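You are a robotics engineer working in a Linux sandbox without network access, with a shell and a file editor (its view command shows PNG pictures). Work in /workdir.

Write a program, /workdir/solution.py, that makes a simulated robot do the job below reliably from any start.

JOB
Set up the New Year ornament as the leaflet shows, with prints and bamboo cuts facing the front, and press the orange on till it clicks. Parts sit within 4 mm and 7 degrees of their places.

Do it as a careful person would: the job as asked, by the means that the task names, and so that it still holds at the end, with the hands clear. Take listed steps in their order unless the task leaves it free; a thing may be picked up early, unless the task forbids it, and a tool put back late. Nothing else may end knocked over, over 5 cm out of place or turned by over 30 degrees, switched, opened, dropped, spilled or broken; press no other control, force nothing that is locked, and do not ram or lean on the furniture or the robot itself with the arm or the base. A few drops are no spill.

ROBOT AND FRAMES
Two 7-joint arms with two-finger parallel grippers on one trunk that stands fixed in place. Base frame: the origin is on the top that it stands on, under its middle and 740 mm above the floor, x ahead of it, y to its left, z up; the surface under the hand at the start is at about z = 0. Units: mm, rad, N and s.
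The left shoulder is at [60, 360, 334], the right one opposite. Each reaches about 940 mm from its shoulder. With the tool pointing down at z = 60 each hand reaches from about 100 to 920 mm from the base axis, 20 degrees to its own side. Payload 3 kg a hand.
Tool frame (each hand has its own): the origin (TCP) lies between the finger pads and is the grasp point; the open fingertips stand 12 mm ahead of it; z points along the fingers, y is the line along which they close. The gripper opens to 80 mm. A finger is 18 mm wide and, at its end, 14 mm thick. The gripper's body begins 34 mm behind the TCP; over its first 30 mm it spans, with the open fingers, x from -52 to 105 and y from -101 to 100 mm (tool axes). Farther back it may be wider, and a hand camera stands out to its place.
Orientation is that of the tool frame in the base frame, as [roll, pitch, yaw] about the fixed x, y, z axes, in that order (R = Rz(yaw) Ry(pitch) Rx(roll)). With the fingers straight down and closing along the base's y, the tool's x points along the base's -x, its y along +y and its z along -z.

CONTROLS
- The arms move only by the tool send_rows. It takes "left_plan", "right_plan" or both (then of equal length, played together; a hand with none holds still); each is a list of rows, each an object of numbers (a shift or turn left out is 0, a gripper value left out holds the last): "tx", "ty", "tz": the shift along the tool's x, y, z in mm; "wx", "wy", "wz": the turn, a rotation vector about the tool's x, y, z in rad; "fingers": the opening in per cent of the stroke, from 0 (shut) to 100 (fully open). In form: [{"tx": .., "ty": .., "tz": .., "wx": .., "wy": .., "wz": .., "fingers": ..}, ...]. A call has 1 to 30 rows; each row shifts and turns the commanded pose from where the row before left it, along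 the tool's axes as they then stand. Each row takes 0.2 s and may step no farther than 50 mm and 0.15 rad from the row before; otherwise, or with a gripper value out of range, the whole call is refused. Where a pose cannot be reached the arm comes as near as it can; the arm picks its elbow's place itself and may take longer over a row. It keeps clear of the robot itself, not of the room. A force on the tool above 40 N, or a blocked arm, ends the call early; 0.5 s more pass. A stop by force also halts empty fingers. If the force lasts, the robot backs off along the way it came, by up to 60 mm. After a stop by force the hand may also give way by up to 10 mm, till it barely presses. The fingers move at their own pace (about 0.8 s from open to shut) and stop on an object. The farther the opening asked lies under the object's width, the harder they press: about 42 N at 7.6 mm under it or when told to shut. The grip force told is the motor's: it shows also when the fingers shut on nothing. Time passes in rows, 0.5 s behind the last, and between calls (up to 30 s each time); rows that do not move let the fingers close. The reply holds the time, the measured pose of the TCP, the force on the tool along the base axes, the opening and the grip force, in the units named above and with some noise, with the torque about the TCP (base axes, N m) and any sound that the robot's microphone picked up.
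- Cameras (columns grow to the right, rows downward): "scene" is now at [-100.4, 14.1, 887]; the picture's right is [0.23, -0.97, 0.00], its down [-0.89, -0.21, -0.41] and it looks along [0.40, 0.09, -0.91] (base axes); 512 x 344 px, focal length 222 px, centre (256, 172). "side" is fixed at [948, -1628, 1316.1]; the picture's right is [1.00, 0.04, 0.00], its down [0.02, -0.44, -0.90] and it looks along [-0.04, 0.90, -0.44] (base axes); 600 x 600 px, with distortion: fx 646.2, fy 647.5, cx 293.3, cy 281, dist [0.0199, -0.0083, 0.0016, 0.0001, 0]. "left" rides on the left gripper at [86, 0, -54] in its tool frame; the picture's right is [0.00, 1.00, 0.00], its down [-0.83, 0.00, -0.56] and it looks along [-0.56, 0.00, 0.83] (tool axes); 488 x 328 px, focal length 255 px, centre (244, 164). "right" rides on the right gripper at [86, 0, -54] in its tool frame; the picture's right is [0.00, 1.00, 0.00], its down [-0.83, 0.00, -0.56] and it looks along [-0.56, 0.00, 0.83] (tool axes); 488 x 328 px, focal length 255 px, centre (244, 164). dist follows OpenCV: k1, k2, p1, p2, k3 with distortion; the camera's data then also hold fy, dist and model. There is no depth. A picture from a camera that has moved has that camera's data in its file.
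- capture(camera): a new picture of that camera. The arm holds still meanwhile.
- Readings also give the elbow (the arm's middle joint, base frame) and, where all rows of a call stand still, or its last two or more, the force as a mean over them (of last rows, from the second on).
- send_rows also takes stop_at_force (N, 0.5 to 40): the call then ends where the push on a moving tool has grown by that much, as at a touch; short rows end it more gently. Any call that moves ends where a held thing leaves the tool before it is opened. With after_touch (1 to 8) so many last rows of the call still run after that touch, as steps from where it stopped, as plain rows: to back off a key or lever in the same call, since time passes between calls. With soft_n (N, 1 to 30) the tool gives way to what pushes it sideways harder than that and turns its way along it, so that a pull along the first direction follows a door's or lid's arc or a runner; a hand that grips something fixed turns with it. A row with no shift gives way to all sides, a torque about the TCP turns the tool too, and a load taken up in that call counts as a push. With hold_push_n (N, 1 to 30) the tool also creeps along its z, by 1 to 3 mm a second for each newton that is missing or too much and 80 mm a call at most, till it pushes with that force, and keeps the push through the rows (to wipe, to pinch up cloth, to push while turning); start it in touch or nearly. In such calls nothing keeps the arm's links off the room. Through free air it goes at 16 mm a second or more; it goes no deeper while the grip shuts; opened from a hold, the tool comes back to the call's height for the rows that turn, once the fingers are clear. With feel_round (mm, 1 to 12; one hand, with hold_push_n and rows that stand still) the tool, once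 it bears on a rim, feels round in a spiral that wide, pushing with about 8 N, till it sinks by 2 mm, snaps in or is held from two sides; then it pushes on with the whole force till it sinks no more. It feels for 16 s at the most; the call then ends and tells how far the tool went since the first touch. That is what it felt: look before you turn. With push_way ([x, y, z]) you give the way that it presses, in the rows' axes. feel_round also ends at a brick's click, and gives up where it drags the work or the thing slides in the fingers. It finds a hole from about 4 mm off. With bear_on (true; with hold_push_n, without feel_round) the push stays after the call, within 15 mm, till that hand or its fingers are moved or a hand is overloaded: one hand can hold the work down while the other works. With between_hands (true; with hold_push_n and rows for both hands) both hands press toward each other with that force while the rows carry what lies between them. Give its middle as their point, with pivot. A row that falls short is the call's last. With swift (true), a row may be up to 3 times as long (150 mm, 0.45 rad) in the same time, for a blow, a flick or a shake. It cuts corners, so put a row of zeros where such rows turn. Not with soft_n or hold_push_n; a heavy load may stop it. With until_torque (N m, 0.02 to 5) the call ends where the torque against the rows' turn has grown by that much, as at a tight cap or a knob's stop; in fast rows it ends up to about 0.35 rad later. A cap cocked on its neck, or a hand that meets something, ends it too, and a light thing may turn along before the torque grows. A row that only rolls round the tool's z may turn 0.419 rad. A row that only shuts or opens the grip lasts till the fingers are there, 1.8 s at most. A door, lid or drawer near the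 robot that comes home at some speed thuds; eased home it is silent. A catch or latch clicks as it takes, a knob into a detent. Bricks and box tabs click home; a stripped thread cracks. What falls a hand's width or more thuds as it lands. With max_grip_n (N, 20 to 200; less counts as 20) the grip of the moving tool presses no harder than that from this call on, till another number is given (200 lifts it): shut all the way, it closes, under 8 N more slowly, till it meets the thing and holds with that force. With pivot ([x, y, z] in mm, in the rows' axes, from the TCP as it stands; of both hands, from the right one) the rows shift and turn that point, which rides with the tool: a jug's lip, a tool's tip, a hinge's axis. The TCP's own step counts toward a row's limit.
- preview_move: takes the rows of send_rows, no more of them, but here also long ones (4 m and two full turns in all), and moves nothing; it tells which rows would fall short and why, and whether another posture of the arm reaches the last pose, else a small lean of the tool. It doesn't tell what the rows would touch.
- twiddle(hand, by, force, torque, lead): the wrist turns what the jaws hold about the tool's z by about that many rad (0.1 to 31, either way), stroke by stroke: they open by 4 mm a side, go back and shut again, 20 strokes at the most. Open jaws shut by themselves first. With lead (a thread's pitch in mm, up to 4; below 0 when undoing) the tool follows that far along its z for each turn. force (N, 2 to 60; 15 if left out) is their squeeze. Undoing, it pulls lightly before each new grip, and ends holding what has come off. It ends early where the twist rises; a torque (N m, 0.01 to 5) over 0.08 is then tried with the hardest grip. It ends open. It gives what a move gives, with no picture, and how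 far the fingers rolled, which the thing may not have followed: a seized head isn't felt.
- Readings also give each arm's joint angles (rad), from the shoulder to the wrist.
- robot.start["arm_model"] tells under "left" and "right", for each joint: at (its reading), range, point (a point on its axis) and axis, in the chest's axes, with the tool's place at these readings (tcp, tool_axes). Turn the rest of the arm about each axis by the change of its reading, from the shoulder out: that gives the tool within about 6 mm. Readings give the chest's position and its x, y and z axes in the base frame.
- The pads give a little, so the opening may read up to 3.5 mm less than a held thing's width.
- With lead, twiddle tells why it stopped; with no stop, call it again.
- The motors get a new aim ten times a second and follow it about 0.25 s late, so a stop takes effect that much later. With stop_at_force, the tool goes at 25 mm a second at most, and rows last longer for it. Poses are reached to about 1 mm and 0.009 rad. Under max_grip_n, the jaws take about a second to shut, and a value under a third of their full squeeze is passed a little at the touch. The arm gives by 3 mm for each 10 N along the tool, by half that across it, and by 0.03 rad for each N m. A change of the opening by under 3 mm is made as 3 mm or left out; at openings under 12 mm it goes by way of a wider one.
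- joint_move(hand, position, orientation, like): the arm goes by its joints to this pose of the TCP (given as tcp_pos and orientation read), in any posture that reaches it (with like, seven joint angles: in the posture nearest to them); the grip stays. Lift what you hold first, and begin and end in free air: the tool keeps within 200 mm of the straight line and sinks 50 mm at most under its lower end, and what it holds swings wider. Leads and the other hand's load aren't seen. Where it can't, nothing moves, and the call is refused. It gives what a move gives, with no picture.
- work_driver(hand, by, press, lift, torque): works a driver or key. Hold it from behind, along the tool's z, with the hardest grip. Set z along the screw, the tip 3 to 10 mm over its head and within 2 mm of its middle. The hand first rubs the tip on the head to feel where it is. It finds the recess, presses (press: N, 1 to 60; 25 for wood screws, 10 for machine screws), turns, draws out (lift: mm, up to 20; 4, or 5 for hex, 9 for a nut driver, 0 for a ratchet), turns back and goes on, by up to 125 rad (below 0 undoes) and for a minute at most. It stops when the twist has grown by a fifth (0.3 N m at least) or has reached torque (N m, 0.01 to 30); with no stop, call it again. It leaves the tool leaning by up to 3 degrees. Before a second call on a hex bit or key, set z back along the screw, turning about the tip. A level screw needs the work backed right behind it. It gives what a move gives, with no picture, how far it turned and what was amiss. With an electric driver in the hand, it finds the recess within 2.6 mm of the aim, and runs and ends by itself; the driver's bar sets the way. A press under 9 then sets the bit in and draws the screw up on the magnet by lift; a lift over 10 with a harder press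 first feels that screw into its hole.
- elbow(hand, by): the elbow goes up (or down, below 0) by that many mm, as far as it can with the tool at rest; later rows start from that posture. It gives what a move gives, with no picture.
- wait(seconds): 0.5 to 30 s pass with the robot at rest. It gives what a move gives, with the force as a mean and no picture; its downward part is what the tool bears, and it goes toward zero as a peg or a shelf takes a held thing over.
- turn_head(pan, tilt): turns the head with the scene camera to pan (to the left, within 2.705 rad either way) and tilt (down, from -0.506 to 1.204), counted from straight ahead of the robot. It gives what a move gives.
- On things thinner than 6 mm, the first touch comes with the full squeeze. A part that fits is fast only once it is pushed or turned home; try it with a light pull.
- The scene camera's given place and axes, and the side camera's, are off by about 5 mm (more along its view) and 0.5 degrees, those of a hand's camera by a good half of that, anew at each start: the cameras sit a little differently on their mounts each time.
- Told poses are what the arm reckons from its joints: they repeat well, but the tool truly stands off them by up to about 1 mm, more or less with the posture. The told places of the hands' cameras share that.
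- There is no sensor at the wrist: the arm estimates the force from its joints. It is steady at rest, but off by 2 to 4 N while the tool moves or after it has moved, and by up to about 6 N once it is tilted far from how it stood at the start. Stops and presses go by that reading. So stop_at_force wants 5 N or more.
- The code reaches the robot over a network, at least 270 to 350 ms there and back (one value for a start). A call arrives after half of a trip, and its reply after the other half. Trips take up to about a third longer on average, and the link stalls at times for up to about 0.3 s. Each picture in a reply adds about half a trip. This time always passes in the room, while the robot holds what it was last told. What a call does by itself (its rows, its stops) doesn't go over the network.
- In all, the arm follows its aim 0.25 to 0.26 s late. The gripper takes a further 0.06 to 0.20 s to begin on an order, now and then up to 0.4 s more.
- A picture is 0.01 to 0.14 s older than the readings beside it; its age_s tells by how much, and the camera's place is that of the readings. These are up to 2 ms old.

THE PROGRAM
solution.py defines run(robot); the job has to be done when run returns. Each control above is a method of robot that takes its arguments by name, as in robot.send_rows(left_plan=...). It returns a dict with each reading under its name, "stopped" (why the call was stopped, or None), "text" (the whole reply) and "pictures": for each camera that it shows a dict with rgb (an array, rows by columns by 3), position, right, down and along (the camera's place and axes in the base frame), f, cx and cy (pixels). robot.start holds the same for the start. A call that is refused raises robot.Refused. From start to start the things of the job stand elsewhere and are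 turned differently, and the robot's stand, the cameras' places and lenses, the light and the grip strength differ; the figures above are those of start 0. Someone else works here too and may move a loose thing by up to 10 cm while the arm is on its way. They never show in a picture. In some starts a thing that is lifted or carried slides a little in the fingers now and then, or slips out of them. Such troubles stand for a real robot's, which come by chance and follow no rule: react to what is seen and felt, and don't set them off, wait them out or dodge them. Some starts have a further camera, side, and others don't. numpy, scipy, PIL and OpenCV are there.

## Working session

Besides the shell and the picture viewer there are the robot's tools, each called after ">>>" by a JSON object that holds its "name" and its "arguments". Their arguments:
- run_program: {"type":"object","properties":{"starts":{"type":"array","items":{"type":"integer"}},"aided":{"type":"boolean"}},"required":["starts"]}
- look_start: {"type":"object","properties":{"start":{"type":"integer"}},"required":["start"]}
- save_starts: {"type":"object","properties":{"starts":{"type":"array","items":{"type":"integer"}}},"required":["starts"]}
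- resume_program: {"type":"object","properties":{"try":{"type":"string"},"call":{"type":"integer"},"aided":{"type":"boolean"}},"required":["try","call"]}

Start 0 reads:
clock: 0.0
left_tcp_pos: [626.7, 247.5, 341.8]
left_orientation: [3.141, 0.0, -3.141]
left_wrist_force: [0.0, 0.0, 0.0]
left_torque: [0.0, 0.0, 0.0]
left_gripper_width: 79.9
left_finger_force: 0.1
left_joint angles: [0.12, 0.082, 0.077, 1.939, -0.007, 1.121, 0.199]
left_elbow: [167.0, 341.0, 641.9]
right_tcp_pos: [565.8, -348.3, 261.1]
right_orientation: [3.141, 0.0, 3.141]
right_wrist_force: [0.0, 0.0, 0.0]
right_torque: [0.0, 0.0, 0.0]
right_gripper_width: 79.9
right_finger_force: 0.1
right_joint angles: [0.014, -0.035, 0.009, 2.306, 0.0, 0.871, 0.023]
right_elbow: [131.0, -357.9, 653.1]
chest position: [0.1, 0.1, 333.9]
chest axes: [[1.0, 0.0, 0.0], [0.0, 1.0, 0.0], [0.0, 0.0, 1.0]]
head pan, tilt: [0.232, 1.147]
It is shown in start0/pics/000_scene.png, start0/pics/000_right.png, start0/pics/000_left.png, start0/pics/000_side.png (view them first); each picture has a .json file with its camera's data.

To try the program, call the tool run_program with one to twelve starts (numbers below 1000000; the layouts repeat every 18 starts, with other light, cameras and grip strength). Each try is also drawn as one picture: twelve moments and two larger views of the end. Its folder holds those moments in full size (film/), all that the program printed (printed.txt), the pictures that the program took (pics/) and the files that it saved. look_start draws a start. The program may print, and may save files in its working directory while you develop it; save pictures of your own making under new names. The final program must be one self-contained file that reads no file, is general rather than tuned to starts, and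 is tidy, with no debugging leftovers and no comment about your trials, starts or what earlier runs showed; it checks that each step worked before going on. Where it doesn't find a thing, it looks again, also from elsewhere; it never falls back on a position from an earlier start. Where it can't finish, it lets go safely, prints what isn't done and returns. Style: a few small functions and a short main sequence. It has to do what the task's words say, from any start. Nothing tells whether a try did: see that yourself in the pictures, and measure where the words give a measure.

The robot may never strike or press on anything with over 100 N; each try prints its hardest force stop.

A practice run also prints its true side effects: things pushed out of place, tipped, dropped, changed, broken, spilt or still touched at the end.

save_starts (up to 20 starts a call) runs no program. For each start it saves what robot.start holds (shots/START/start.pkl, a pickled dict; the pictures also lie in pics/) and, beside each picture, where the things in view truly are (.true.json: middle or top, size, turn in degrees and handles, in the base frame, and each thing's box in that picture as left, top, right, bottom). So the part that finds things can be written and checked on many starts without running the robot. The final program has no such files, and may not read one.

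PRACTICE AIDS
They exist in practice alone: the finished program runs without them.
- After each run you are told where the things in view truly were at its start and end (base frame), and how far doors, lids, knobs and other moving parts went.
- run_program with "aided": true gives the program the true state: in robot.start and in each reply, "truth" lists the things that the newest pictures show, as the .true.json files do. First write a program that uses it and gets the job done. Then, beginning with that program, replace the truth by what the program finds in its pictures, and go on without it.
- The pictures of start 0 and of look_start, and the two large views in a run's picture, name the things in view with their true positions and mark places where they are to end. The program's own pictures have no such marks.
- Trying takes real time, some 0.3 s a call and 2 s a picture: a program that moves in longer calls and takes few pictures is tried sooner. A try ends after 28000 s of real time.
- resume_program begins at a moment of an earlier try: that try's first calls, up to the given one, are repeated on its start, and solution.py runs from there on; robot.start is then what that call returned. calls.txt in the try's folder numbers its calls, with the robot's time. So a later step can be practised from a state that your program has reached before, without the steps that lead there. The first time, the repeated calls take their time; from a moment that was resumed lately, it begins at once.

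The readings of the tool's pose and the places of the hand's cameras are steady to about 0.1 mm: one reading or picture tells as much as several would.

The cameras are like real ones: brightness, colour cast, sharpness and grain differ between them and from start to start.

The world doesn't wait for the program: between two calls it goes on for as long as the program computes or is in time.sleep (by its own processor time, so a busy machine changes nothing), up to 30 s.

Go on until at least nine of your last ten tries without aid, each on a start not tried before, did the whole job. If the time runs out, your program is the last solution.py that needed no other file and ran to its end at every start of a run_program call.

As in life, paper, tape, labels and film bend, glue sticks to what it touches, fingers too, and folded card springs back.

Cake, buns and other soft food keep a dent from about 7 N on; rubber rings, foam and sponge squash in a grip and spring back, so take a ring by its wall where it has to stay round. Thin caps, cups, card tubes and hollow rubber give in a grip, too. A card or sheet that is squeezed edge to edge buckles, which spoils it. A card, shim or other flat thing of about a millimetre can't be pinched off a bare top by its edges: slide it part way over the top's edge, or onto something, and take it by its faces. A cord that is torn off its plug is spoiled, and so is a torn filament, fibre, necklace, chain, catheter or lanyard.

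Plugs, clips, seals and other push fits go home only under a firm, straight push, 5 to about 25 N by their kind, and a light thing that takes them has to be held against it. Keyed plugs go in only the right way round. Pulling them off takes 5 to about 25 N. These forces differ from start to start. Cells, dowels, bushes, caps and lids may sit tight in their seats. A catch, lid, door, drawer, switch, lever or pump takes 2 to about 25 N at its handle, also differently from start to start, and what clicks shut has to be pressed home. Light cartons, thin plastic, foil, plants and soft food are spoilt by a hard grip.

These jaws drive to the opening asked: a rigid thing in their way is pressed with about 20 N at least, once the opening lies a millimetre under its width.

```bash
cd /workdir; ls -laR . | head -50; cat start0/pics/*.json
```

```text
.:
total 16
drwxr-xr-x  4 agent agent 4096 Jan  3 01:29 .
drwxr-xr-x 22 root  root  4096 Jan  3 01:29 ..
drwxr-xr-x  2 agent agent 4096 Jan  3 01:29 pics
drwxr-xr-x  3 agent agent 4096 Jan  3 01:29 start0

./pics:
total 8
drwxr-xr-x 2 agent agent 4096 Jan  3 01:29 .
drwxr-xr-x 4 agent agent 4096 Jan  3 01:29 ..

./start0:
total 12
drwxr-xr-x 3 agent agent 4096 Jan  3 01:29 .
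drwxr-xr-x 4 agent agent 4096 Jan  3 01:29 ..
drwxr-xr-x 2 agent agent 4096 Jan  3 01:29 pics

./start0/pics:
total 1388
drwxr-xr-x 2 agent agent   4096 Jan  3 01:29 .
drwxr-xr-x 3 agent agent   4096 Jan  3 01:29 ..
-rw-r--r-- 1 agent agent    191 Jan  1  1970 000_left.json
-rw-r--r-- 1 agent agent 277035 Jan  1  1970 000_left.png
-rw-r--r-- 1 agent agent    195 Jan  1  1970 000_right.json
-rw-r--r-- 1 agent agent 231215 Jan  1  1970 000_right.png
-rw-r--r-- 1 agent agent    195 Jan  1  1970 000_scene.json
-rw-r--r-- 1 agent agent 312333 Jan  1  1970 000_scene.png
-rw-r--r-- 1 agent agent    273 Jan  1  1970 000_side.json
-rw-r--r-- 1 agent agent 566780 Jan  1  1970 000_side.png
{"position": [540.2, 247.8, 395.7], "right": [0.0004, 1.0, -0.0021], "down": [0.8264, 0.001, 0.5629], "along": [0.5629, -0.002, -0.8265], "f": 255.2, "cx": 244.0, "cy": 164.0, "age_s": 0.088}{"position": [480.2, -348.6, 316.6], "right": [-0.0013, 1.0, -0.0027], "down": [0.8267, 0.0025, 0.5626], "along": [0.5626, -0.0015, -0.8267], "f": 255.2, "cx": 244.0, "cy": 164.0, "age_s": 0.099}{"position": [-100.4, 14.1, 887.0], "right": [0.2296, -0.9733, 0.0], "down": [-0.8872, -0.2093, -0.4112], "along": [0.4002, 0.0944, -0.9115], "f": 222.2, "cx": 256.0, "cy": 172.0, "age_s": 0.087}{"position": [948.0, -1628.0, 1316.1], "right": [0.999, 0.0443, 0.0], "down": [0.0194, -0.437, -0.8992], "along": [-0.0398, 0.8983, -0.4375], "f": 646.2, "cx": 293.3, "cy": 281.0, "fy": 647.5, "dist": [0.0199, -0.0083, 0.0016, 0.0001, 0], "model": "radial", "age_s": 0.117}
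```

View /workdir/start0/pics/000_scene.png

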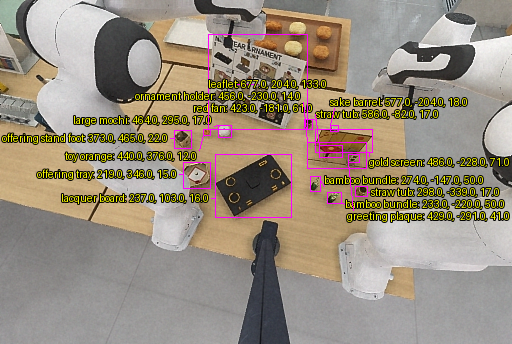

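View /workdir/start0/pics/000_right.png

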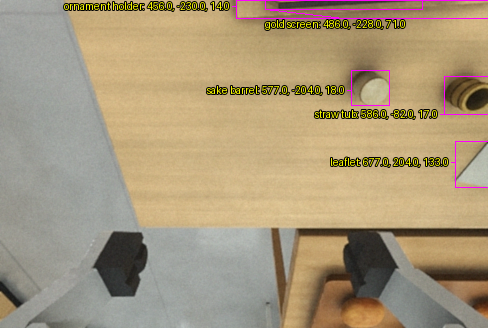

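View /workdir/start0/pics/000_left.png

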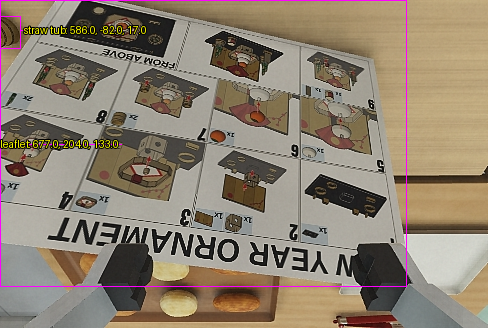

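View /workdir/start0/pics/000_side.png

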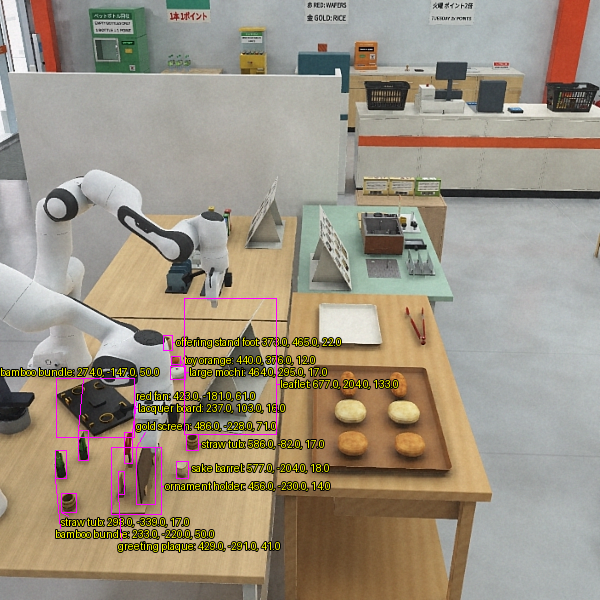

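>>> {"name": "save_starts", "arguments": {"starts": [0,1,2,3,4,5,6,7,8,9,10,11,12,13,14,15,16,17]}}

```text
shots/0: start.pkl, pics/000_scene.true.json, pics/000_right.true.json, pics/000_left.true.json, pics/000_side.true.json
shots/1: start.pkl, pics/000_scene.true.json, pics/000_right.true.json, pics/000_left.true.json, pics/000_side.true.json
shots/2: start.pkl, pics/000_scene.true.json, pics/000_right.true.json, pics/000_left.true.json, pics/000_side.true.json
shots/3: start.pkl, pics/000_scene.true.json, pics/000_right.true.json, pics/000_left.true.json, pics/000_side.true.json
shots/4: start.pkl, pics/000_scene.true.json, pics/000_right.true.json, pics/000_left.true.json, pics/000_side.true.json
shots/5: start.pkl, pics/000_scene.true.json, pics/000_right.true.json, pics/000_left.true.json, pics/000_side.true.json
shots/6: start.pkl, pics/000_scene.true.json, pics/000_right.true.json, pics/000_left.true.json, pics/000_side.true.json
shots/7: start.pkl, pics/000_scene.true.json, pics/000_right.true.json, pics/000_left.true.json, pics/000_side.true.json
shots/8: start.pkl, pics/000_scene.true.json, pics/000_right.true.json, pics/000_left.true.json, pics/000_side.true.json
shots/9: start.pkl, pics/000_scene.true.json, pics/000_right.true.json, pics/000_left.true.json, pics/000_side.true.json
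shots/10: start.pkl, pics/000_scene.true.json, pics/000_right.true.json, pics/000_left.true.json, pics/000_side.true.json
shots/11: start.pkl, pics/000_scene.true.json, pics/000_right.true.json, pics/000_left.true.json, pics/000_side.true.json
shots/12: start.pkl, pics/000_scene.true.json, pics/000_right.true.json, pics/000_left.true.json, pics/000_side.true.json
shots/13: start.pkl, pics/000_scene.true.json, pics/000_right.true.json, pics/000_left.true.json, pics/000_side.true.json
shots/14: start.pkl, pics/000_scene.true.json, pics/000_right.true.json, pics/000_left.true.json, pics/000_side.true.json
shots/15: start.pkl, pics/000_scene.true.json, pics/000_right.true.json, pics/000_left.true.json, pics/000_side.true.json
shots/16: start.pkl, pics/000_scene.true.json, pics/000_right.true.json, pics/000_left.true.json, pics/000_side.true.json
shots/17: start.pkl, pics/000_scene.true.json, pics/000_right.true.json, pics/000_left.true.json, pics/000_side.true.json
```

```bash
cd /workdir; nproc; free -g; python -c "import cv2, scipy, numpy, sys; print(cv2.__version__, scipy.__version__, numpy.__version__, sys.version)"; pip list 2>/dev/null
```

```text
2
               total        used        free      shared  buff/cache   available
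Mem:               3           0           3           0           0           3
Swap:              0           0           0
4.12.0 1.16.1 2.3.5 3.13.15 (main, Aug  5 2026, 12:25:43) [GCC 15.3.0]
```

```bash
cd /workdir; ls shots/0 shots/0/pics; cat shots/0/pics/000_scene.true.json; echo; python -c "
import pickle
s=pickle.load(open('shots/0/start.pkl','rb'))
for k,v in s.items():
    if k=='pictures':
        for c,p in v.items(): print(c,{kk:(vv.shape if hasattr(vv,'shape') and kk=='rgb' else vv) for kk,vv in p.items()})
    else: print(k,':',v)
"
```

```text
shots/0:
pics
start.pkl

shots/0/pics:
000_left.json
000_left.png
000_left.true.json
000_right.json
000_right.png
000_right.true.json
000_scene.json
000_scene.png
000_scene.true.json
000_side.json
000_side.png
000_side.true.json
{"time_s": 0.0, "things": [{"name": "lacquer board", "centre": [237.0, 103.0, 16.0], "size": [276.0, 164.0, 32.0], "yaw": 134.0, "tilt": 0, "foot_top_z": [0.0, 32.0], "box": [215, 154, 291, 217]}, {"name": "offering stand foot", "centre": [373.0, 465.0, 22.0], "size": [54.0, 54.0, 44.0], "yaw": -117.0, "tilt": 0, "foot_top_z": [0.0, 44.0], "box": [174, 130, 191, 148]}, {"name": "offering tray", "centre": [219.0, 346.0, 15.0], "size": [100.0, 100.0, 29.0], "yaw": 119.0, "tilt": 0, "foot_top_z": [0.0, 29.0], "box": [183, 162, 210, 188]}, {"name": "large mochi", "centre": [464.0, 295.0, 17.0], "size": [58.0, 58.0, 34.0], "yaw": -24.0, "tilt": 0, "foot_top_z": [0.0, 34.0], "box": [218, 125, 231, 137]}, {"name": "straw tub", "centre": [586.0, -82.0, 17.0], "size": [34.0, 34.0, 34.0], "yaw": -31.0, "tilt": 0, "foot_top_z": [0.0, 34.0], "box": [304, 119, 312, 129]}, {"name": "bamboo bundle", "centre": [274.0, -147.0, 50.0], "size": [23.0, 23.0, 100.0], "yaw": -79.0, "tilt": 0, "foot_top_z": [0.0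, 100.0], "box": [310, 176, 320, 191]}, {"name": "straw tub", "centre": [298.0, -339.0, 17.0], "size": [34.0, 34.0, 34.0], "yaw": -119.0, "tilt": 0, "foot_top_z": [0.0, 34.0], "box": [355, 186, 367, 196]}, {"name": "bamboo bundle", "centre": [233.0, -220.0, 50.0], "size": [23.0, 23.0, 100.0], "yaw": -162.0, "tilt": 0, "foot_top_z": [0.0, 100.0], "box": [327, 192, 341, 203]}, {"name": "sake barrel", "centre": [577.0, -204.0, 18.0], "size": [32.0, 32.0, 36.0], "yaw": 145.0, "tilt": 0, "foot_top_z": [0.0, 36.0], "box": [330, 125, 338, 131]}, {"name": "gold screen", "centre": [486.0, -228.0, 71.0], "size": [200.0, 4.0, 125.0], "yaw": -87.0, "tilt": 0, "foot_top_z": [8.0, 133.0], "box": [315, 129, 372, 152]}, {"name": "red fan", "centre": [423.0, -181.0, 61.0], "size": [95.0, 4.0, 106.0], "yaw": -87.0, "tilt": 0, "foot_top_z": [8.0, 114.0], "box": [319, 145, 342, 157]}, {"name": "greeting plaque", "centre": [429.0, -291.0, 41.0], "size": [26.0, 5.0, 66.0], "yaw": -87.0, "tilt": 0, "foot_top_z": [8.0, 74.0], "box": [348, 154, 359, 162]}, {"name": "toy orange", "centre": [440.0, 376.0, 12.0], "size": [31.0, 31.0, 25.0], "yaw": -154.0, "tilt": 0, "foot_top_z": [0.0, 25.0], "box": [203, 129, 210, 135]}, {"name": "leaflet", "centre": [677.0, 204.0, 133.0], "size": [420.0, 193.0, 265.0], "yaw": -102.0, "tilt": 0, "foot_top_z": [0.0, 265.0], "box": [208, 34, 307, 129]}, {"name": "ornament holder", "centre": [456.0, -230.0, 14.0], "size": [260.0, 90.0, 28.0], "yaw": -87.0, "tilt": 0, "foot_top_z": [0.0, 28.0], "box": [307, 142, 366, 168]}]}
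stopped : None
text : clock: 0.0
left_tcp_pos: [626.7, 247.5, 341.8]
left_orientation: [3.141, 0.0, -3.141]
left_wrist_force: [0.0, 0.0, 0.0]
left_torque: [0.0, 0.0, 0.0]
left_gripper_width: 79.9
left_finger_force: 0.1
left_joint angles: [0.12, 0.082, 0.077, 1.939, -0.007, 1.121, 0.199]
left_elbow: [167.0, 341.0, 641.9]
right_tcp_pos: [565.8, -348.3, 261.1]
right_orientation: [3.141, 0.0, 3.141]
right_wrist_force: [0.0, 0.0, 0.0]
right_torque: [0.0, 0.0, 0.0]
right_gripper_width: 79.9
right_finger_force: 0.1
right_joint angles: [0.014, -0.035, 0.009, 2.306, 0.0, 0.871, 0.023]
right_elbow: [131.0, -357.9, 653.1]
chest position: [0.1, 0.1, 333.9]
chest axes: [[1.0, 0.0, 0.0], [0.0, 1.0, 0.0], [0.0, 0.0, 1.0]]
head pan, tilt: [0.232, 1.147]
clock : 0.0
left_tcp_pos : [626.7, 247.5, 341.8]
left_orientation : [3.141, 0.0, -3.141]
left_wrist_force : [0.0, 0.0, 0.0]
left_torque : [0.0, 0.0, 0.0]
left_gripper_width : 79.9
left_finger_force : 0.1
left_joint angles : [0.12, 0.082, 0.077, 1.939, -0.007, 1.121, 0.199]
left_elbow : [167.0, 341.0, 641.9]
right_tcp_pos : [565.8, -348.3, 261.1]
right_orientation : [3.141, 0.0, 3.141]
right_wrist_force : [0.0, 0.0, 0.0]
right_torque : [0.0, 0.0, 0.0]
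right_gripper_width : 79.9
right_finger_force : 0.1
right_joint angles : [0.014, -0.035, 0.009, 2.306, 0.0, 0.871, 0.023]
right_elbow : [131.0, -357.9, 653.1]
chest position : [0.1, 0.1, 333.9]
chest axes : [[1.0, 0.0, 0.0], [0.0, 1.0, 0.0], [0.0, 0.0, 1.0]]
head pan, tilt : [0.232, 1.147]
scene {'position': array([-100.4,   14.1,  887. ]), 'right': array([ 0.2296, -0.9733,  0.    ]), 'down': array([-0.8872, -0.2093, -0.4112]), 'along': array([ 0.4002,  0.0944, -0.9115]), 'f': 222.2, 'cx': 256.0, 'cy': 172.0, 'age_s': 0.087, 'rgb': (344, 512, 3)}
right {'position': array([ 480.2, -348.6,  316.6]), 'right': array([-0.0013,  1.    , -0.0027]), 'down': array([0.8267, 0.0025, 0.5626]), 'along': array([ 0.5626, -0.0015, -0.8267]), 'f': 255.2, 'cx': 244.0, 'cy': 164.0, 'age_s': 0.099, 'rgb': (328, 488, 3)}
left {'position': array([540.2, 247.8, 395.7]), 'right': array([ 4.0e-04,  1.0e+00, -2.1e-03]), 'down': array([0.8264, 0.001 , 0.5629]), 'along': array([ 0.5629, -0.002 , -0.8265]), 'f': 255.2, 'cx': 244.0, 'cy': 164.0, 'age_s': 0.088, 'rgb': (328, 488, 3)}
side {'position': array([  948. , -1628. ,  1316.1]), 'right': array([0.999 , 0.0443, 0.    ]), 'down': array([ 0.0194, -0.437 , -0.8992]), 'along': array([-0.0398,  0.8983, -0.4375]), 'f': 646.2, 'cx': 293.3, 'cy': 281.0, 'fy': 647.5, 'dist': array([ 0.0199, -0.0083,  0.0016,  0.0001,  0.    ]), 'model': 'radial', 'age_s': 0.117, 'rgb': (600, 600, 3)}
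arm_model : {'left': {'at': [0.12113, 0.08273, 0.07662, 1.93941, -0.00681, 1.12033, 0.19984], 'range': [[-2.86234, 2.86234], [-1.72788, 1.72788], [-2.86234, 2.86234], [0.10472, 3.03687], [-2.86234, 2.86234], [-0.57596, 3.12414], [-3.64774, 2.07694]], 'point': [[60.0, 360.0, 0.0], [60.0, 360.0, 0.0], [85.9, 356.8, 315.0], [166.5, 340.7, 308.2], [540.5, 265.2, 215.0], [540.5, 265.2, 215.0], [626.7, 247.7, 108.0]], 'axis': [[0.0, 0.0, -1.0], [0.1209, 0.9927, 0.0], [-0.082, 0.01, -0.9966], [0.1963, 0.9805, -0.0063], [-0.8819, 0.1794, 0.4359], [0.1992, 0.98, -0.0001], [0.0006, 0.0, 1.0]], 'slides': [False, False, False, False, False, False, False], 'tcp': [626.7, 247.6, 8.0], 'tool_axes': [[-1.0, 0.0008, 0.0006], [0.0008, 1.0, 0.0], [-0.0006, 0.0, -1.0]]}, 'right': {'at': [0.01466, -0.03491, 0.00838, 2.30593, 0.0, 0.87127, 0.02234], 'range': [[-2.86234, 2.86234], [-1.72788, 1.72788], [-2.86234, 2.86234], [0.10472, 3.03687], [-2.86234, 2.86234], [-0.57596, 3.12414], [-3.64774, 2.07694]], 'point': [[60.0, -360.0, 0.0], [60.0, -360.0, 0.0], [49.0, -360.2, 315.8], [131.4, -358.3, 318.7], [478.1, -350.3, 134.4], [478.1, -350.3, 134.4], [566.0, -348.3, 27.3]], 'axis': [[0.0, 0.0, 1.0], [-0.0147, 0.9999, 0.0], [-0.0349, -0.0005, 0.9994], [-0.0231, 0.9997, -0.0003], [0.7645, 0.0175, -0.6444], [-0.0231, 0.9997, -0.0003], [-0.0007, -0.0003, -1.0]], 'slides': [False, False, False, False, False, False, False], 'tcp': [565.9, -348.3, -72.7], 'tool_axes': [[-1.0, -0.0007, 0.0007], [-0.0007, 1.0, -0.0003], [-0.0007, -0.0003, -1.0]]}}
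```

```bash
cd /workdir; cat > lay.py <<'E'
import json,glob,pickle
for s in range(18):
    st=pickle.load(open(f'shots/{s}/start.pkl','rb'))
    T={}
    for f in glob.glob(f'shots/{s}/pics/*.true.json'):
        for t in json.load(open(f))['things']:
            T[(t['name'],tuple(t['centre']))]=t
    print('---',s,st['left_tcp_pos'],st['right_tcp_pos'],st['chest position'],st['head pan, tilt'],list(st['pictures']), st['pictures']['scene']['position'],[ (p['rgb'].shape,p['f']) for p in st['pictures'].values()])
    for k in sorted(T):
        t=T[k]; print('   ',t['name'],t['centre'],t['size'],t['yaw'],t['tilt'],{kk:v for kk,v in t.items() if kk not in('name','centre','size','yaw','tilt','box','foot_top_z')})
E
python lay.py | head -150
```

```text
--- 0 [626.7, 247.5, 341.8] [565.8, -348.3, 261.1] [0.1, 0.1, 333.9] [0.232, 1.147] ['scene', 'right', 'left', 'side'] [-100.4   14.1  887. ] [((344, 512, 3), 222.2), ((328, 488, 3), 255.2), ((328, 488, 3), 255.2), ((600, 600, 3), 646.2)]
    bamboo bundle [233.0, -220.0, 50.0] [23.0, 23.0, 100.0] -162.0 0 {}
    bamboo bundle [274.0, -147.0, 50.0] [23.0, 23.0, 100.0] -79.0 0 {}
    gold screen [486.0, -228.0, 71.0] [200.0, 4.0, 125.0] -87.0 0 {}
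    greeting plaque [429.0, -291.0, 41.0] [26.0, 5.0, 66.0] -87.0 0 {}
    lacquer board [237.0, 103.0, 16.0] [276.0, 164.0, 32.0] 134.0 0 {}
    large mochi [464.0, 295.0, 17.0] [58.0, 58.0, 34.0] -24.0 0 {}
    leaflet [677.0, 204.0, 133.0] [420.0, 193.0, 265.0] -102.0 0 {}
    offering stand foot [373.0, 465.0, 22.0] [54.0, 54.0, 44.0] -117.0 0 {}
    offering tray [219.0, 346.0, 15.0] [100.0, 100.0, 29.0] 119.0 0 {}
    ornament holder [456.0, -230.0, 14.0] [260.0, 90.0, 28.0] -87.0 0 {}
    red fan [423.0, -181.0, 61.0] [95.0, 4.0, 106.0] -87.0 0 {}
    sake barrel [577.0, -204.0, 18.0] [32.0, 32.0, 36.0] 145.0 0 {}
    straw tub [298.0, -339.0, 17.0] [34.0, 34.0, 34.0] -119.0 0 {}
    straw tub [586.0, -82.0, 17.0] [34.0, 34.0, 34.0] -31.0 0 {}
    toy orange [440.0, 376.0, 12.0] [31.0, 31.0, 25.0] -154.0 0 {}Traceback (most recent call last):
  File "/workdir/lay.py", line 8, in <module>
    print('---',s,st['left_tcp_pos'],st['right_tcp_pos'],st['chest position'],st['head pan, tilt'],list(st['pictures']), st['pictures']['scene']['position'],[ (p['rgb'].shape,p['f']) for p in st['pictures'].values()])
                                                                              ~~^^^^^^^^^^^^^^^^^^
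KeyError: 'head pan, tilt'
```

```bash
cd /workdir; python -c "
from PIL import Image
W=Image.new('RGB',(512*3,344*3))
for i in range(9): W.paste(Image.open(f'shots/{i}/pics/000_scene.png'),(512*(i%3),344*(i//3)))
W.save('pics/a.png')
W=Image.new('RGB',(512*3,344*3))
for i in range(9): W.paste(Image.open(f'shots/{i+9}/pics/000_scene.png'),(512*(i%3),344*(i//3)))
W.save('pics/b.png')
im=Image.open('shots/0/pics/000_left.png').rotate(180); im.resize((488*3,328*3),Image.LANCZOS).save('pics/c.png')
"
```

```text
(no output)
```

View /workdir/pics/a.png

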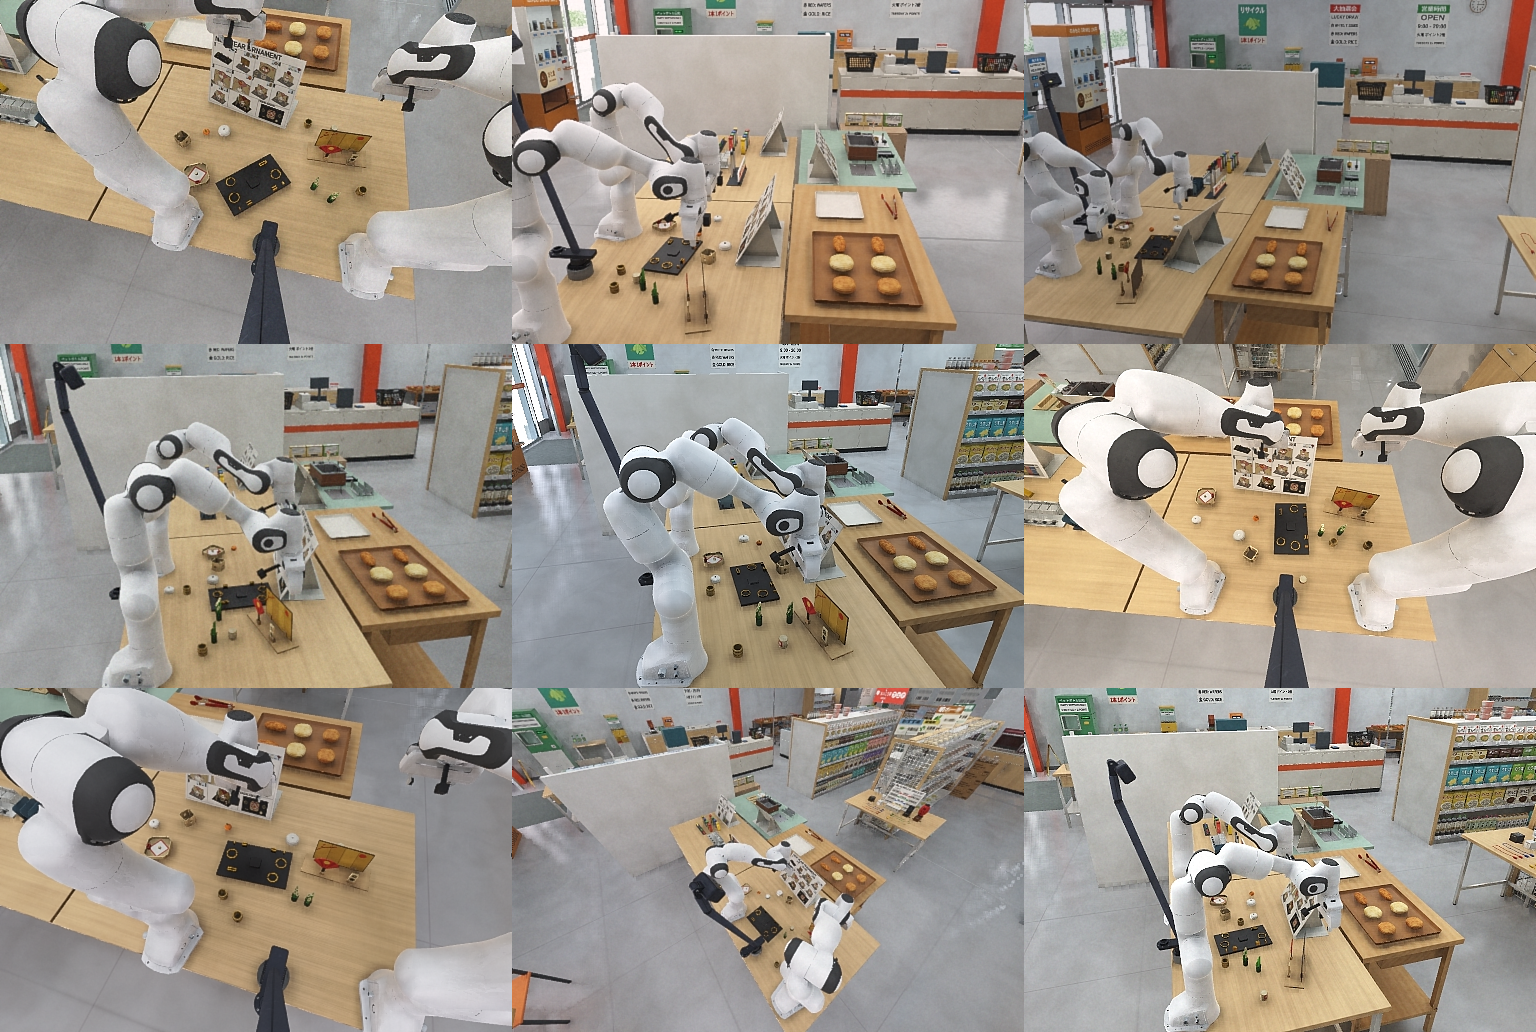

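View /workdir/pics/c.png

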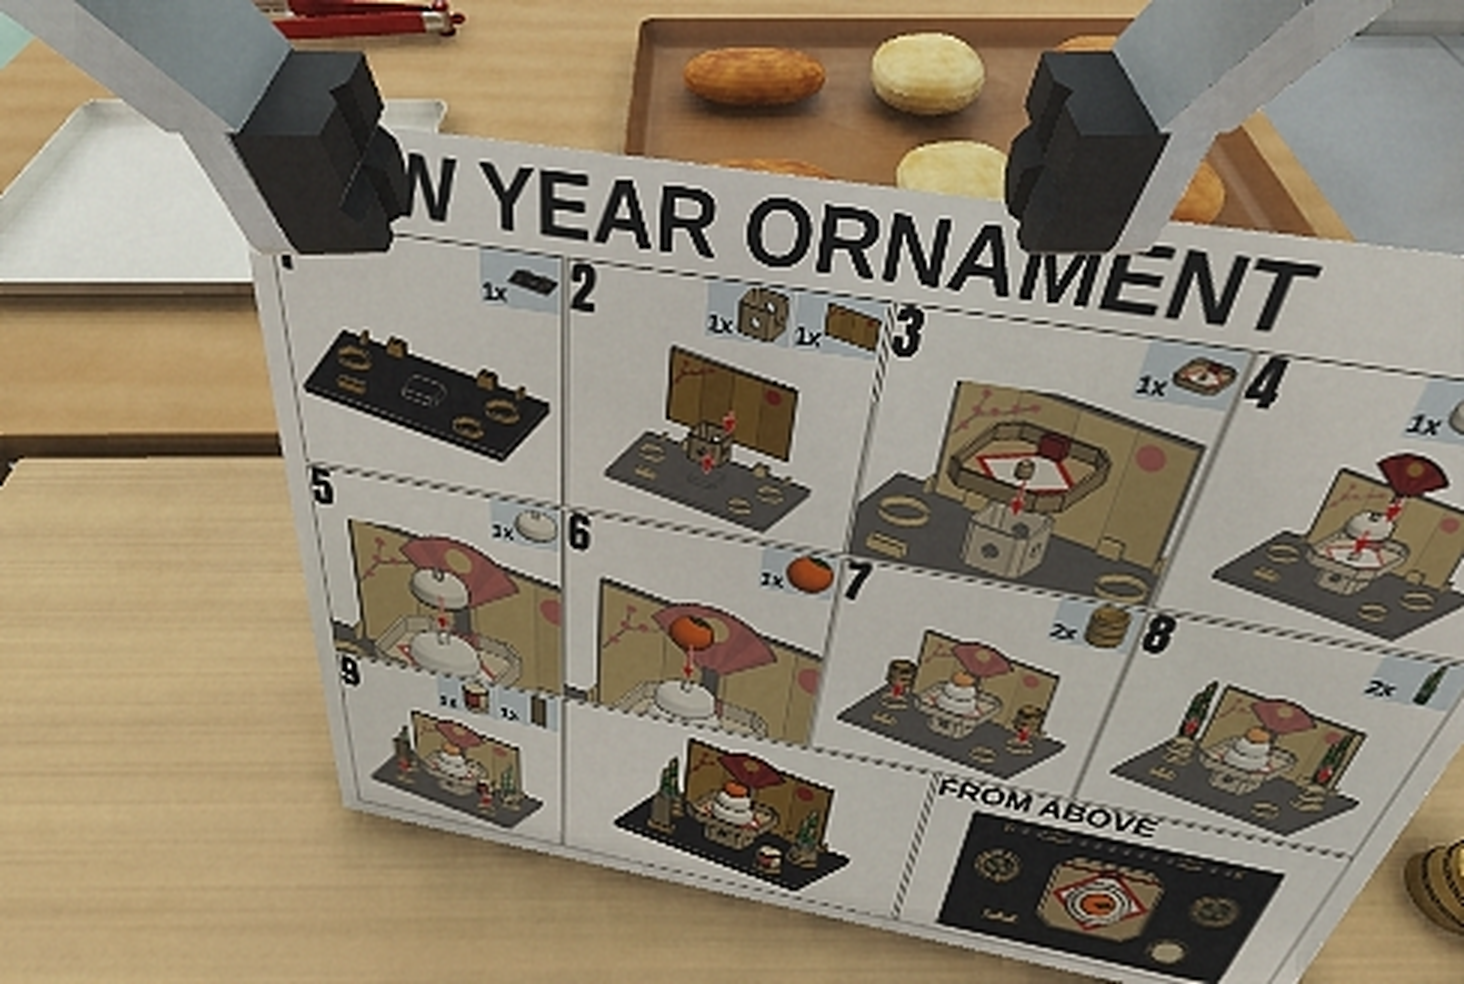

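```bash
cd /workdir; cat > lay.py <<'E'
import json,glob,pickle
for s in range(18):
    st=pickle.load(open(f'shots/{s}/start.pkl','rb'))
    T={}
    for f in glob.glob(f'shots/{s}/pics/*.true.json'):
        for t in json.load(open(f))['things']:
            T[(t['name'],tuple(t['centre']))]=t
    print('---',s,st['left_tcp_pos'],st['right_tcp_pos'],st['chest position'],st.get('head pan, tilt'),list(st['pictures']), st['pictures']['scene']['position'],[ (p['f']) for p in st['pictures'].values()])
    print('; '.join(f"{T[k]['name'].split()[-1] if 'mochi' not in T[k]['name'] else T[k]['name'][0]+'mochi'} {int(T[k]['centre'][0])},{int(T[k]['centre'][1])},{int(T[k]['yaw'])}" for k in sorted(T)))
    for k in T:
        S.setdefault(k[0],set()).add((tuple(T[k]['size']),tuple(T[k]['foot_top_z']),T[k]['tilt'])) if (S:=globals().setdefault('S',{})) is not None else 0
for k,v in S.items(): print(k,v)
E
python lay.py
```

```text
--- 0 [626.7, 247.5, 341.8] [565.8, -348.3, 261.1] [0.1, 0.1, 333.9] [0.232, 1.147] ['scene', 'right', 'left', 'side'] [-100.4   14.1  887. ] [222.2, 255.2, 255.2, 646.2]
bundle 233,-220,-162; bundle 274,-147,-79; screen 486,-228,-87; plaque 429,-291,-87; board 237,103,134; lmochi 464,295,-24; leaflet 677,204,-102; foot 373,465,-117; tray 219,346,119; holder 456,-230,-87; fan 423,-181,-87; barrel 577,-204,145; tub 298,-339,-119; tub 586,-82,-31; orange 440,376,-154
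--- 1 [499.2, 290.9, 248.9] [538.3, -151.3, 288.0] [-0.1, 0.0, 333.8] None ['scene', 'right', 'left', 'side'] [  912.9 -1533.9  1078. ] [457.8, 255.2, 255.2, 406.3]
bundle 294,-84,-80; bundle 368,-160,-124; screen 559,-174,-75; plaque 517,-248,-75; board 345,164,-99; lmochi 559,248,92; leaflet 718,320,-89; foot 505,140,-22; tray 225,422,59; holder 530,-182,-75; fan 488,-142,-75; barrel 251,-38,94; smochi 474,515,101; tub 166,18,-146; tub 187,-103,-59; orange 412,354,-52
--- 2 [586.2, -23.7, 280.0] [380.1, -476.0, 310.4] [-0.1, -0.0, 333.9] None ['scene', 'right', 'left', 'side'] [ 1530.1 -2300.5  1280.8] [472.6, 255.2, 255.2, 385.0]
bundle 252,-367,-58; bundle 350,-401,-155; screen 506,-455,-76; plaque 462,-528,-76; board 421,-51,-84; lmochi 452,185,-74; leaflet 675,-51,-103; foot 236,-64,-5; tray 116,150,-7; holder 477,-462,-76; fan 436,-421,-76; barrel 215,-213,167; smochi 381,338,-171; tub 136,-43,-42; tub 346,-317,-119
--- 3 [614.9, 105.2, 305.7] [541.3, -306.6, 247.6] [-0.3, -0.0, 333.9] None ['scene', 'right', 'left', 'side'] [  240.9 -1523.5  1033.4] [426.7, 255.2, 255.2, 305.8]
bundle 282,-237,-143; bundle 310,-104,-63; screen 533,-197,-73; plaque 493,-272,-73; board 419,36,2; lmochi 307,188,45; leaflet 701,180,-97; foot 341,309,145; tray 328,468,-136; holder 504,-206,-73; fan 461,-167,-73; barrel 352,-226,109; smochi 110,137,126; tub 187,113,-147; tub 237,-293,50
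--- 4 [628.0, 49.4, 246.9] [463.8, -315.4, 274.5] [0.0, -0.0, 334.0] None ['scene', 'right', 'left', 'side'] [  153.4 -1189.3   921.3] [335.8, 255.2, 255.2, 760.8]
bundle 330,-242,-43; bundle 446,-254,-94; screen 579,-316,-78; plaque 533,-387,-78; board 353,9,-87; lmochi 373,398,150; leaflet 672,174,-87; foot 507,78,-170; tray 195,221,91; holder 550,-322,-78; fan 510,-280,-78; barrel 392,-361,-64; smochi 192,66,-141; tub 164,-22,-158; tub 233,-364,155
--- 5 [556.7, 127.4, 272.9] [580.0, -335.2, 268.2] [0.1, 0.1, 334.1] [0.082, 1.073] ['scene', 'right', 'left', 'side'] [-93.6   5.5 891.7] [195.7, 255.2, 255.2, 691.3]
bundle 299,-151,-63; bundle 312,-245,-164; screen 479,-311,-101; plaque 409,-359,-101; board 324,-8,-176; lmochi 260,241,-11; leaflet 627,110,-93; foot 169,168,64; tray 470,459,-174; holder 450,-306,-101; fan 429,-251,-101; barrel 75,-72,-105; smochi 329,474,23; tub 255,-370,30; tub 258,-210,136; orange 360,172,-106
--- 6 [502.1, 247.3, 243.0] [627.2, -304.7, 331.8] [-0.1, -0.0, 334.0] [0.305, 1.044] ['scene', 'right', 'left', 'side'] [-94.5  20.6 893.7] [256.7, 255.2, 255.2, 702.7]
bundle 274,-56,-151; bundle 279,-7,-77; screen 469,-139,-92; plaque 406,-196,-92; board 377,174,-86; lmochi 532,59,-12; leaflet 711,379,-92; foot 506,522,-122; tray 331,576,15; holder 439,-137,-92; fan 411,-86,-92; barrel 540,-135,100; smochi 441,656,-106; tub 150,169,74; tub 214,248,172; orange 516,340,47
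--- 7 [460.8, 267.1, 336.3] [494.2, -232.1, 276.3] [0.0, -0.1, 334.0] None ['scene', 'right', 'left', 'side'] [-158.3 -367.3 1402.9] [172.8, 255.2, 255.2, 435.7]
bundle 231,-65,-49; bundle 251,-254,-151; screen 457,-226,-73; plaque 417,-301,-73; board 166,121,-84; lmochi 446,266,-87; leaflet 653,215,-94; foot 466,154,-58; tray 214,490,96; holder 428,-235,-73; fan 384,-196,-73; smochi 335,302,165; tub 62,-176,149; tub 151,-222,111; orange 292,385,-166
--- 8 [576.5, 211.4, 298.0] [596.4, -329.1, 338.1] [0.1, -0.1, 334.0] None ['scene', 'right', 'left', 'side'] [   61.1 -1500.9  1261.6] [371.5, 255.2, 255.2, 654.4]
bundle 286,-131,-37; bundle 337,-188,-141; screen 545,-225,-113; board 306,51,-175; lmochi 419,381,-88; leaflet 687,192,-96; foot 247,282,-77; tray 233,450,72; holder 518,-213,-113; fan 510,-155,-113; barrel 323,-356,28; smochi 406,240,172; tub 192,-111,-106; tub 322,195,-66; orange 445,482,-157
--- 9 [539.0, 235.0, 271.2] [573.0, -303.5, 306.4] [0.1, 0.1, 334.0] [0.091, 1.068] ['scene', 'right', 'left', 'side'] [-93.3   6.  892.1] [195.9, 255.2, 255.2, 687.0]
bundle 398,-237,-141; bundle 405,-104,-94; screen 585,-219,-79; plaque 538,-290,-79; board 372,83,-95; lmochi 177,218,171; leaflet 688,298,-90; foot 409,307,36; tray 294,426,-108; holder 556,-225,-79; fan 517,-181,-79; barrel 353,-120,-119; smochi 520,81,-13; tub 157,40,147; tub 543,-4,116; orange 538,243,75
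--- 10 [588.3, 230.2, 341.6] [496.4, -338.2, 303.3] [-0.2, 0.0, 333.9] None ['scene', 'right', 'left', 'side'] [ 1634.1 -2104.3  1305.5] [466.9, 255.2, 255.2, 419.5]
bundle 307,-180,-163; bundle 329,-115,-100; screen 482,-252,-86; plaque 426,-316,-86; board 358,68,-19; lmochi 256,257,129; leaflet 683,308,-90; foot 353,278,171; tray 191,521,166; holder 452,-254,-86; fan 419,-206,-86; barrel 575,-216,107; smochi 515,283,34; tub 115,-174,-88; tub 201,-214,130; orange 442,400,-79
--- 11 [470.1, 287.1, 290.0] [558.7, -161.2, 336.4] [-0.0, -0.0, 333.9] None ['scene', 'right', 'left', 'side'] [ 1505.8 -1750.2   886.2] [412.2, 255.2, 255.2, 842.6]
bundle 286,-45,-66; bundle 296,-136,-94; screen 467,-165,-90; plaque 408,-225,-90; board 240,138,-171; lmochi 497,379,-125; leaflet 683,274,-91; foot 291,340,-172; tray 187,552,25; holder 437,-165,-90; fan 407,-115,-90; barrel 194,-217,-161; smochi 433,203,-1; tub 133,-99,148; tub 550,90,2; orange 411,439,-159
--- 12 [556.0, 66.0, 331.5] [500.8, -456.7, 242.3] [-0.0, 0.0, 333.9] None ['scene', 'right', 'left', 'side'] [  771.6 -2196.9  1039.9] [472.6, 255.2, 255.2, 541.5]
bundle 311,-265,-137; bundle 379,-247,-99; screen 490,-320,-90; plaque 430,-380,-90; board 254,-71,-6; lmochi 219,293,-119; leaflet 586,78,-102; foot 312,96,-30; tray 472,391,-35; holder 460,-320,-90; fan 430,-270,-90; barrel 561,-299,-38; smochi 214,101,-134; tub 159,-235,-160; tub 548,-237,55; orange 399,228,144
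--- 13 [541.0, 221.0, 267.5] [625.0, -299.4, 334.7] [0.1, 0.1, 334.0] None ['scene', 'right', 'left', 'side'] [  602.  -1495.9  1206.3] [408.1, 255.2, 255.2, 383.6]
bundle 254,-123,-95; bundle 300,-118,-160; screen 472,-177,-92; plaque 410,-234,-92; board 349,154,-88; lmochi 528,262,-5; leaflet 697,305,-92; foot 480,382,-123; tray 346,543,-61; holder 442,-175,-92; fan 415,-124,-92; barrel 599,-148,61; smochi 486,90,-59; tub 182,177,-46; tub 198,88,-59
--- 14 [581.2, -81.4, 260.1] [425.3, -504.0, 349.8] [-0.1, -0.1, 334.0] [-0.344, 1.082] ['scene', 'right', 'left', 'side'] [-97.9 -22.2 891.1] [252.2, 255.2, 255.2, 489.2]
bundle 275,-409,-140; bundle 300,-344,-29; screen 488,-381,-98; plaque 420,-432,-98; board 357,-121,8; lmochi 511,97,-157; leaflet 702,88,-89; foot 200,58,104; tray 418,266,-113; holder 458,-377,-98; fan 436,-323,-98; barrel 182,-544,143; smochi 249,212,32; tub 203,-354,108; tub 260,-544,-3; orange 307,67,-58
--- 15 [585.4, 248.3, 332.6] [656.7, -187.3, 256.4] [0.0, 0.1, 333.9] None ['scene', 'right', 'left', 'side'] [  289.5 -1538.3   856.9] [472.6, 255.2, 255.2, 658.2]
bundle 331,-82,-88; bundle 397,-155,-97; screen 503,-168,-91; plaque 442,-227,-91; board 320,130,-90; lmochi 466,192,-35; leaflet 634,353,-86; foot 259,329,-177; tray 307,603,138; holder 473,-167,-91; fan 444,-117,-91; barrel 185,-11,-171; smochi 463,580,-173; tub 186,132,-46; tub 230,-271,6; orange 381,342,-165
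--- 16 [442.4, 342.9, 341.4] [611.1, -170.7, 295.7] [-0.1, 0.1, 334.0] [0.353, 1.107] ['scene', 'right', 'left', 'side'] [-99.7  22.2 889.6] [196.9, 255.2, 255.2, 434.1]
bundle 278,-7,-66; bundle 300,-64,-138; screen 493,-176,-102; plaque 422,-222,-102; board 414,126,173; lmochi 391,474,-127; leaflet 695,370,-83; foot 282,330,-95; tray 207,505,9; holder 464,-170,-102; fan 445,-114,-102; barrel 196,-37,-100; smochi 155,203,17; tub 228,186,-143; tub 261,-156,159
--- 17 [589.5, 153.3, 291.7] [528.5, -337.2, 261.7] [0.0, 0.3, 333.9] None ['scene', 'right', 'left', 'side'] [ 1180.9 -1733.4  1332.2] [425.0, 255.2, 255.2, 274.5]
bundle 244,-257,-41; bundle 414,-345,-103; screen 565,-241,-80; plaque 516,-310,-80; board 353,12,-94; lmochi 139,168,-64; leaflet 710,145,-93; foot 540,-51,-125; tray 501,324,105; holder 535,-246,-80; fan 497,-202,-80; barrel 151,24,114; smochi 521,53,-51; tub 231,-416,146; tub 273,-323,-2
lacquer board {((276.0, 164.0, 32.0), (0.0, 32.0), 0)}
offering stand foot {((54.0, 54.0, 44.0), (0.0, 44.0), 0)}
offering tray {((100.0, 100.0, 29.0), (0.0, 29.0), 0)}
large mochi {((58.0, 58.0, 34.0), (0.0, 34.0), 0)}
straw tub {((34.0, 34.0, 34.0), (0.0, 34.0), 0)}
bamboo bundle {((23.0, 23.0, 100.0), (0.0, 100.0), 0)}
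sake barrel {((32.0, 32.0, 36.0), (0.0, 36.0), 0)}
gold screen {((200.0, 4.0, 125.0), (8.0, 133.0), 0)}
red fan {((95.0, 4.0, 106.0), (8.0, 114.0), 0)}
greeting plaque {((26.0, 5.0, 66.0), (8.0, 74.0), 0)}
toy orange {((31.0, 31.0, 25.0), (0.0, 25.0), 0)}
leaflet {((420.0, 193.0, 265.0), (0.0, 265.0), 0)}
ornament holder {((260.0, 90.0, 28.0), (0.0, 28.0), 0)}
small mochi {((46.0, 46.0, 29.0), (0.0, 29.0), 0)}
```

View /workdir/pics/b.png

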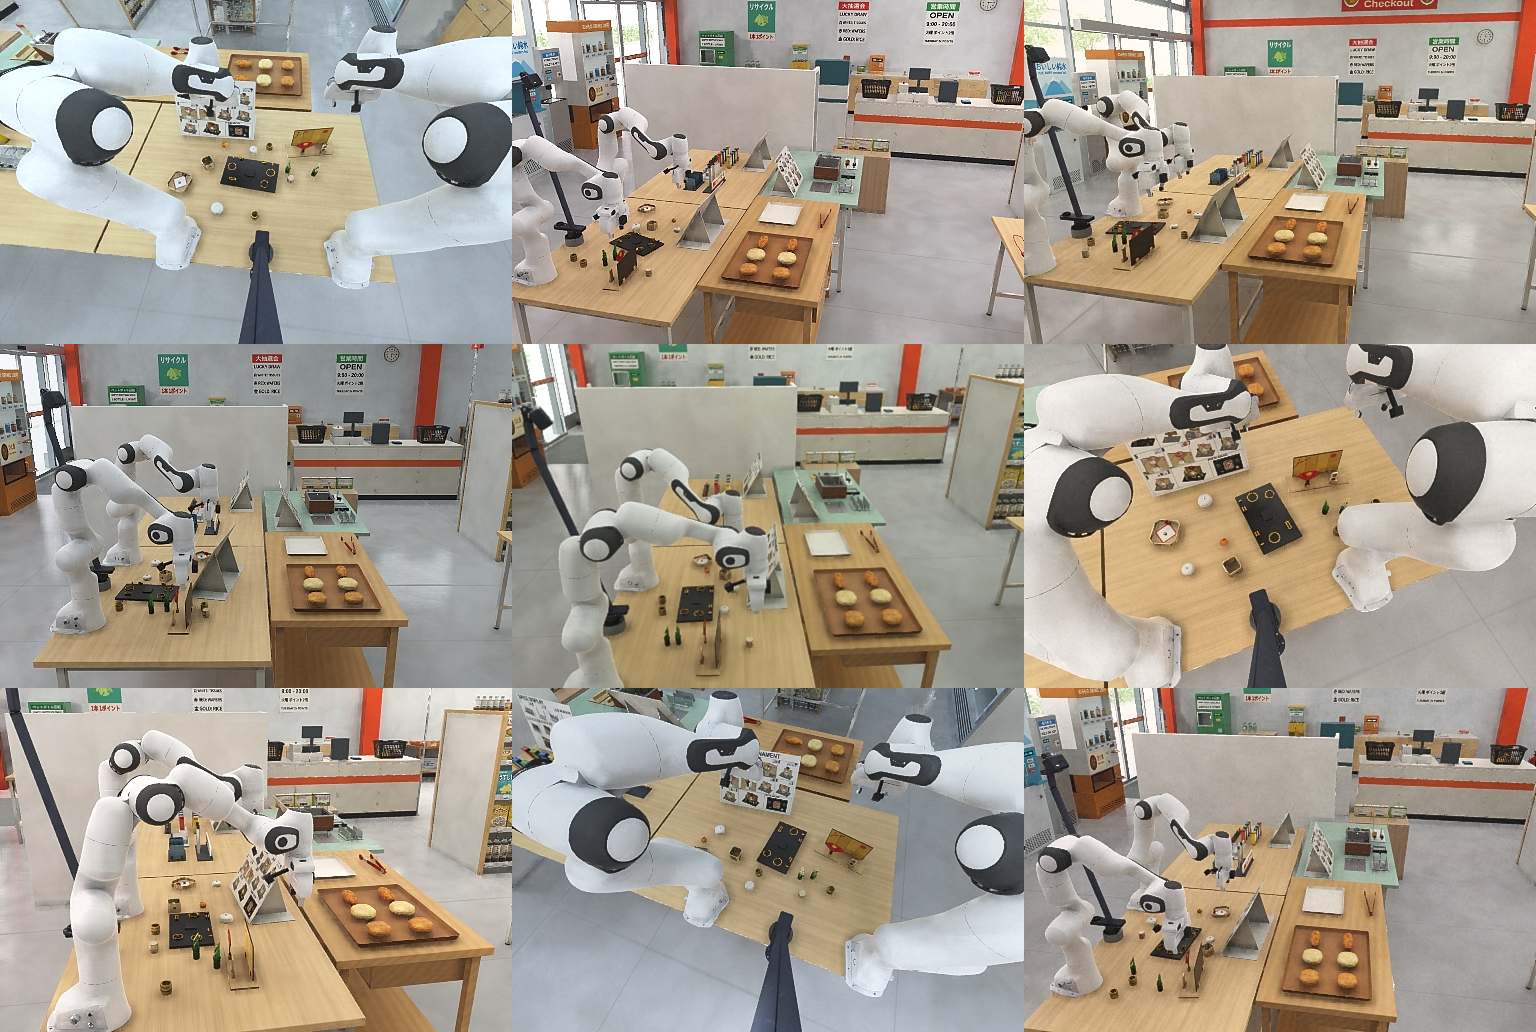

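>>> {"name": "look_start", "arguments": {"start": 5}}

```text
clock: 0.0
left_tcp_pos: [556.7, 127.4, 272.9]
left_orientation: [-3.142, 0.0, -3.142]
left_wrist_force: [0.0, 0.0, 0.0]
left_torque: [0.0, 0.0, 0.0]
left_gripper_width: 79.9
left_finger_force: 0.0
left_joint angles: [0.367, 0.068, 0.072, 2.145, -0.005, 0.929, 0.442]
left_elbow: [154.0, 317.0, 644.2]
right_tcp_pos: [580.0, -335.2, 268.2]
right_orientation: [3.141, 0.0, -3.14]
right_wrist_force: [0.0, 0.0, 0.0]
right_torque: [0.0, 0.0, 0.0]
right_gripper_width: 79.9
right_finger_force: 0.1
right_joint angles: [0.04, -0.005, 0.007, 2.251, 0.0, 0.897, 0.045]
right_elbow: [140.9, -356.1, 651.0]
chest position: [0.1, 0.1, 334.1]
chest axes: [[1.0, 0.0004, 0.0], [-0.0004, 1.0, 0.0], [0.0, 0.0, 1.0]]
head pan, tilt: [0.082, 1.073]
pictures: runs/002_start5/pics/000_scene.png, runs/002_start5/pics/000_right.png, runs/002_start5/pics/000_left.png, runs/002_start5/pics/000_side.png
```

```bash
cd /workdir; ls -R runs; python -c "
from PIL import Image
W=Image.new('RGB',(488*3,328*4))
for i in range(12): W.paste(Image.open(f'shots/{i}/pics/000_left.png').rotate(180),(488*(i%3),328*(i//3)))
W.save('pics/a.png')
"
```

```text
runs:
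002_start5

runs/002_start5:
pics

runs/002_start5/pics:
000_left.json
000_left.png
000_right.json
000_right.png
000_scene.json
000_scene.png
000_side.json
000_side.png
```

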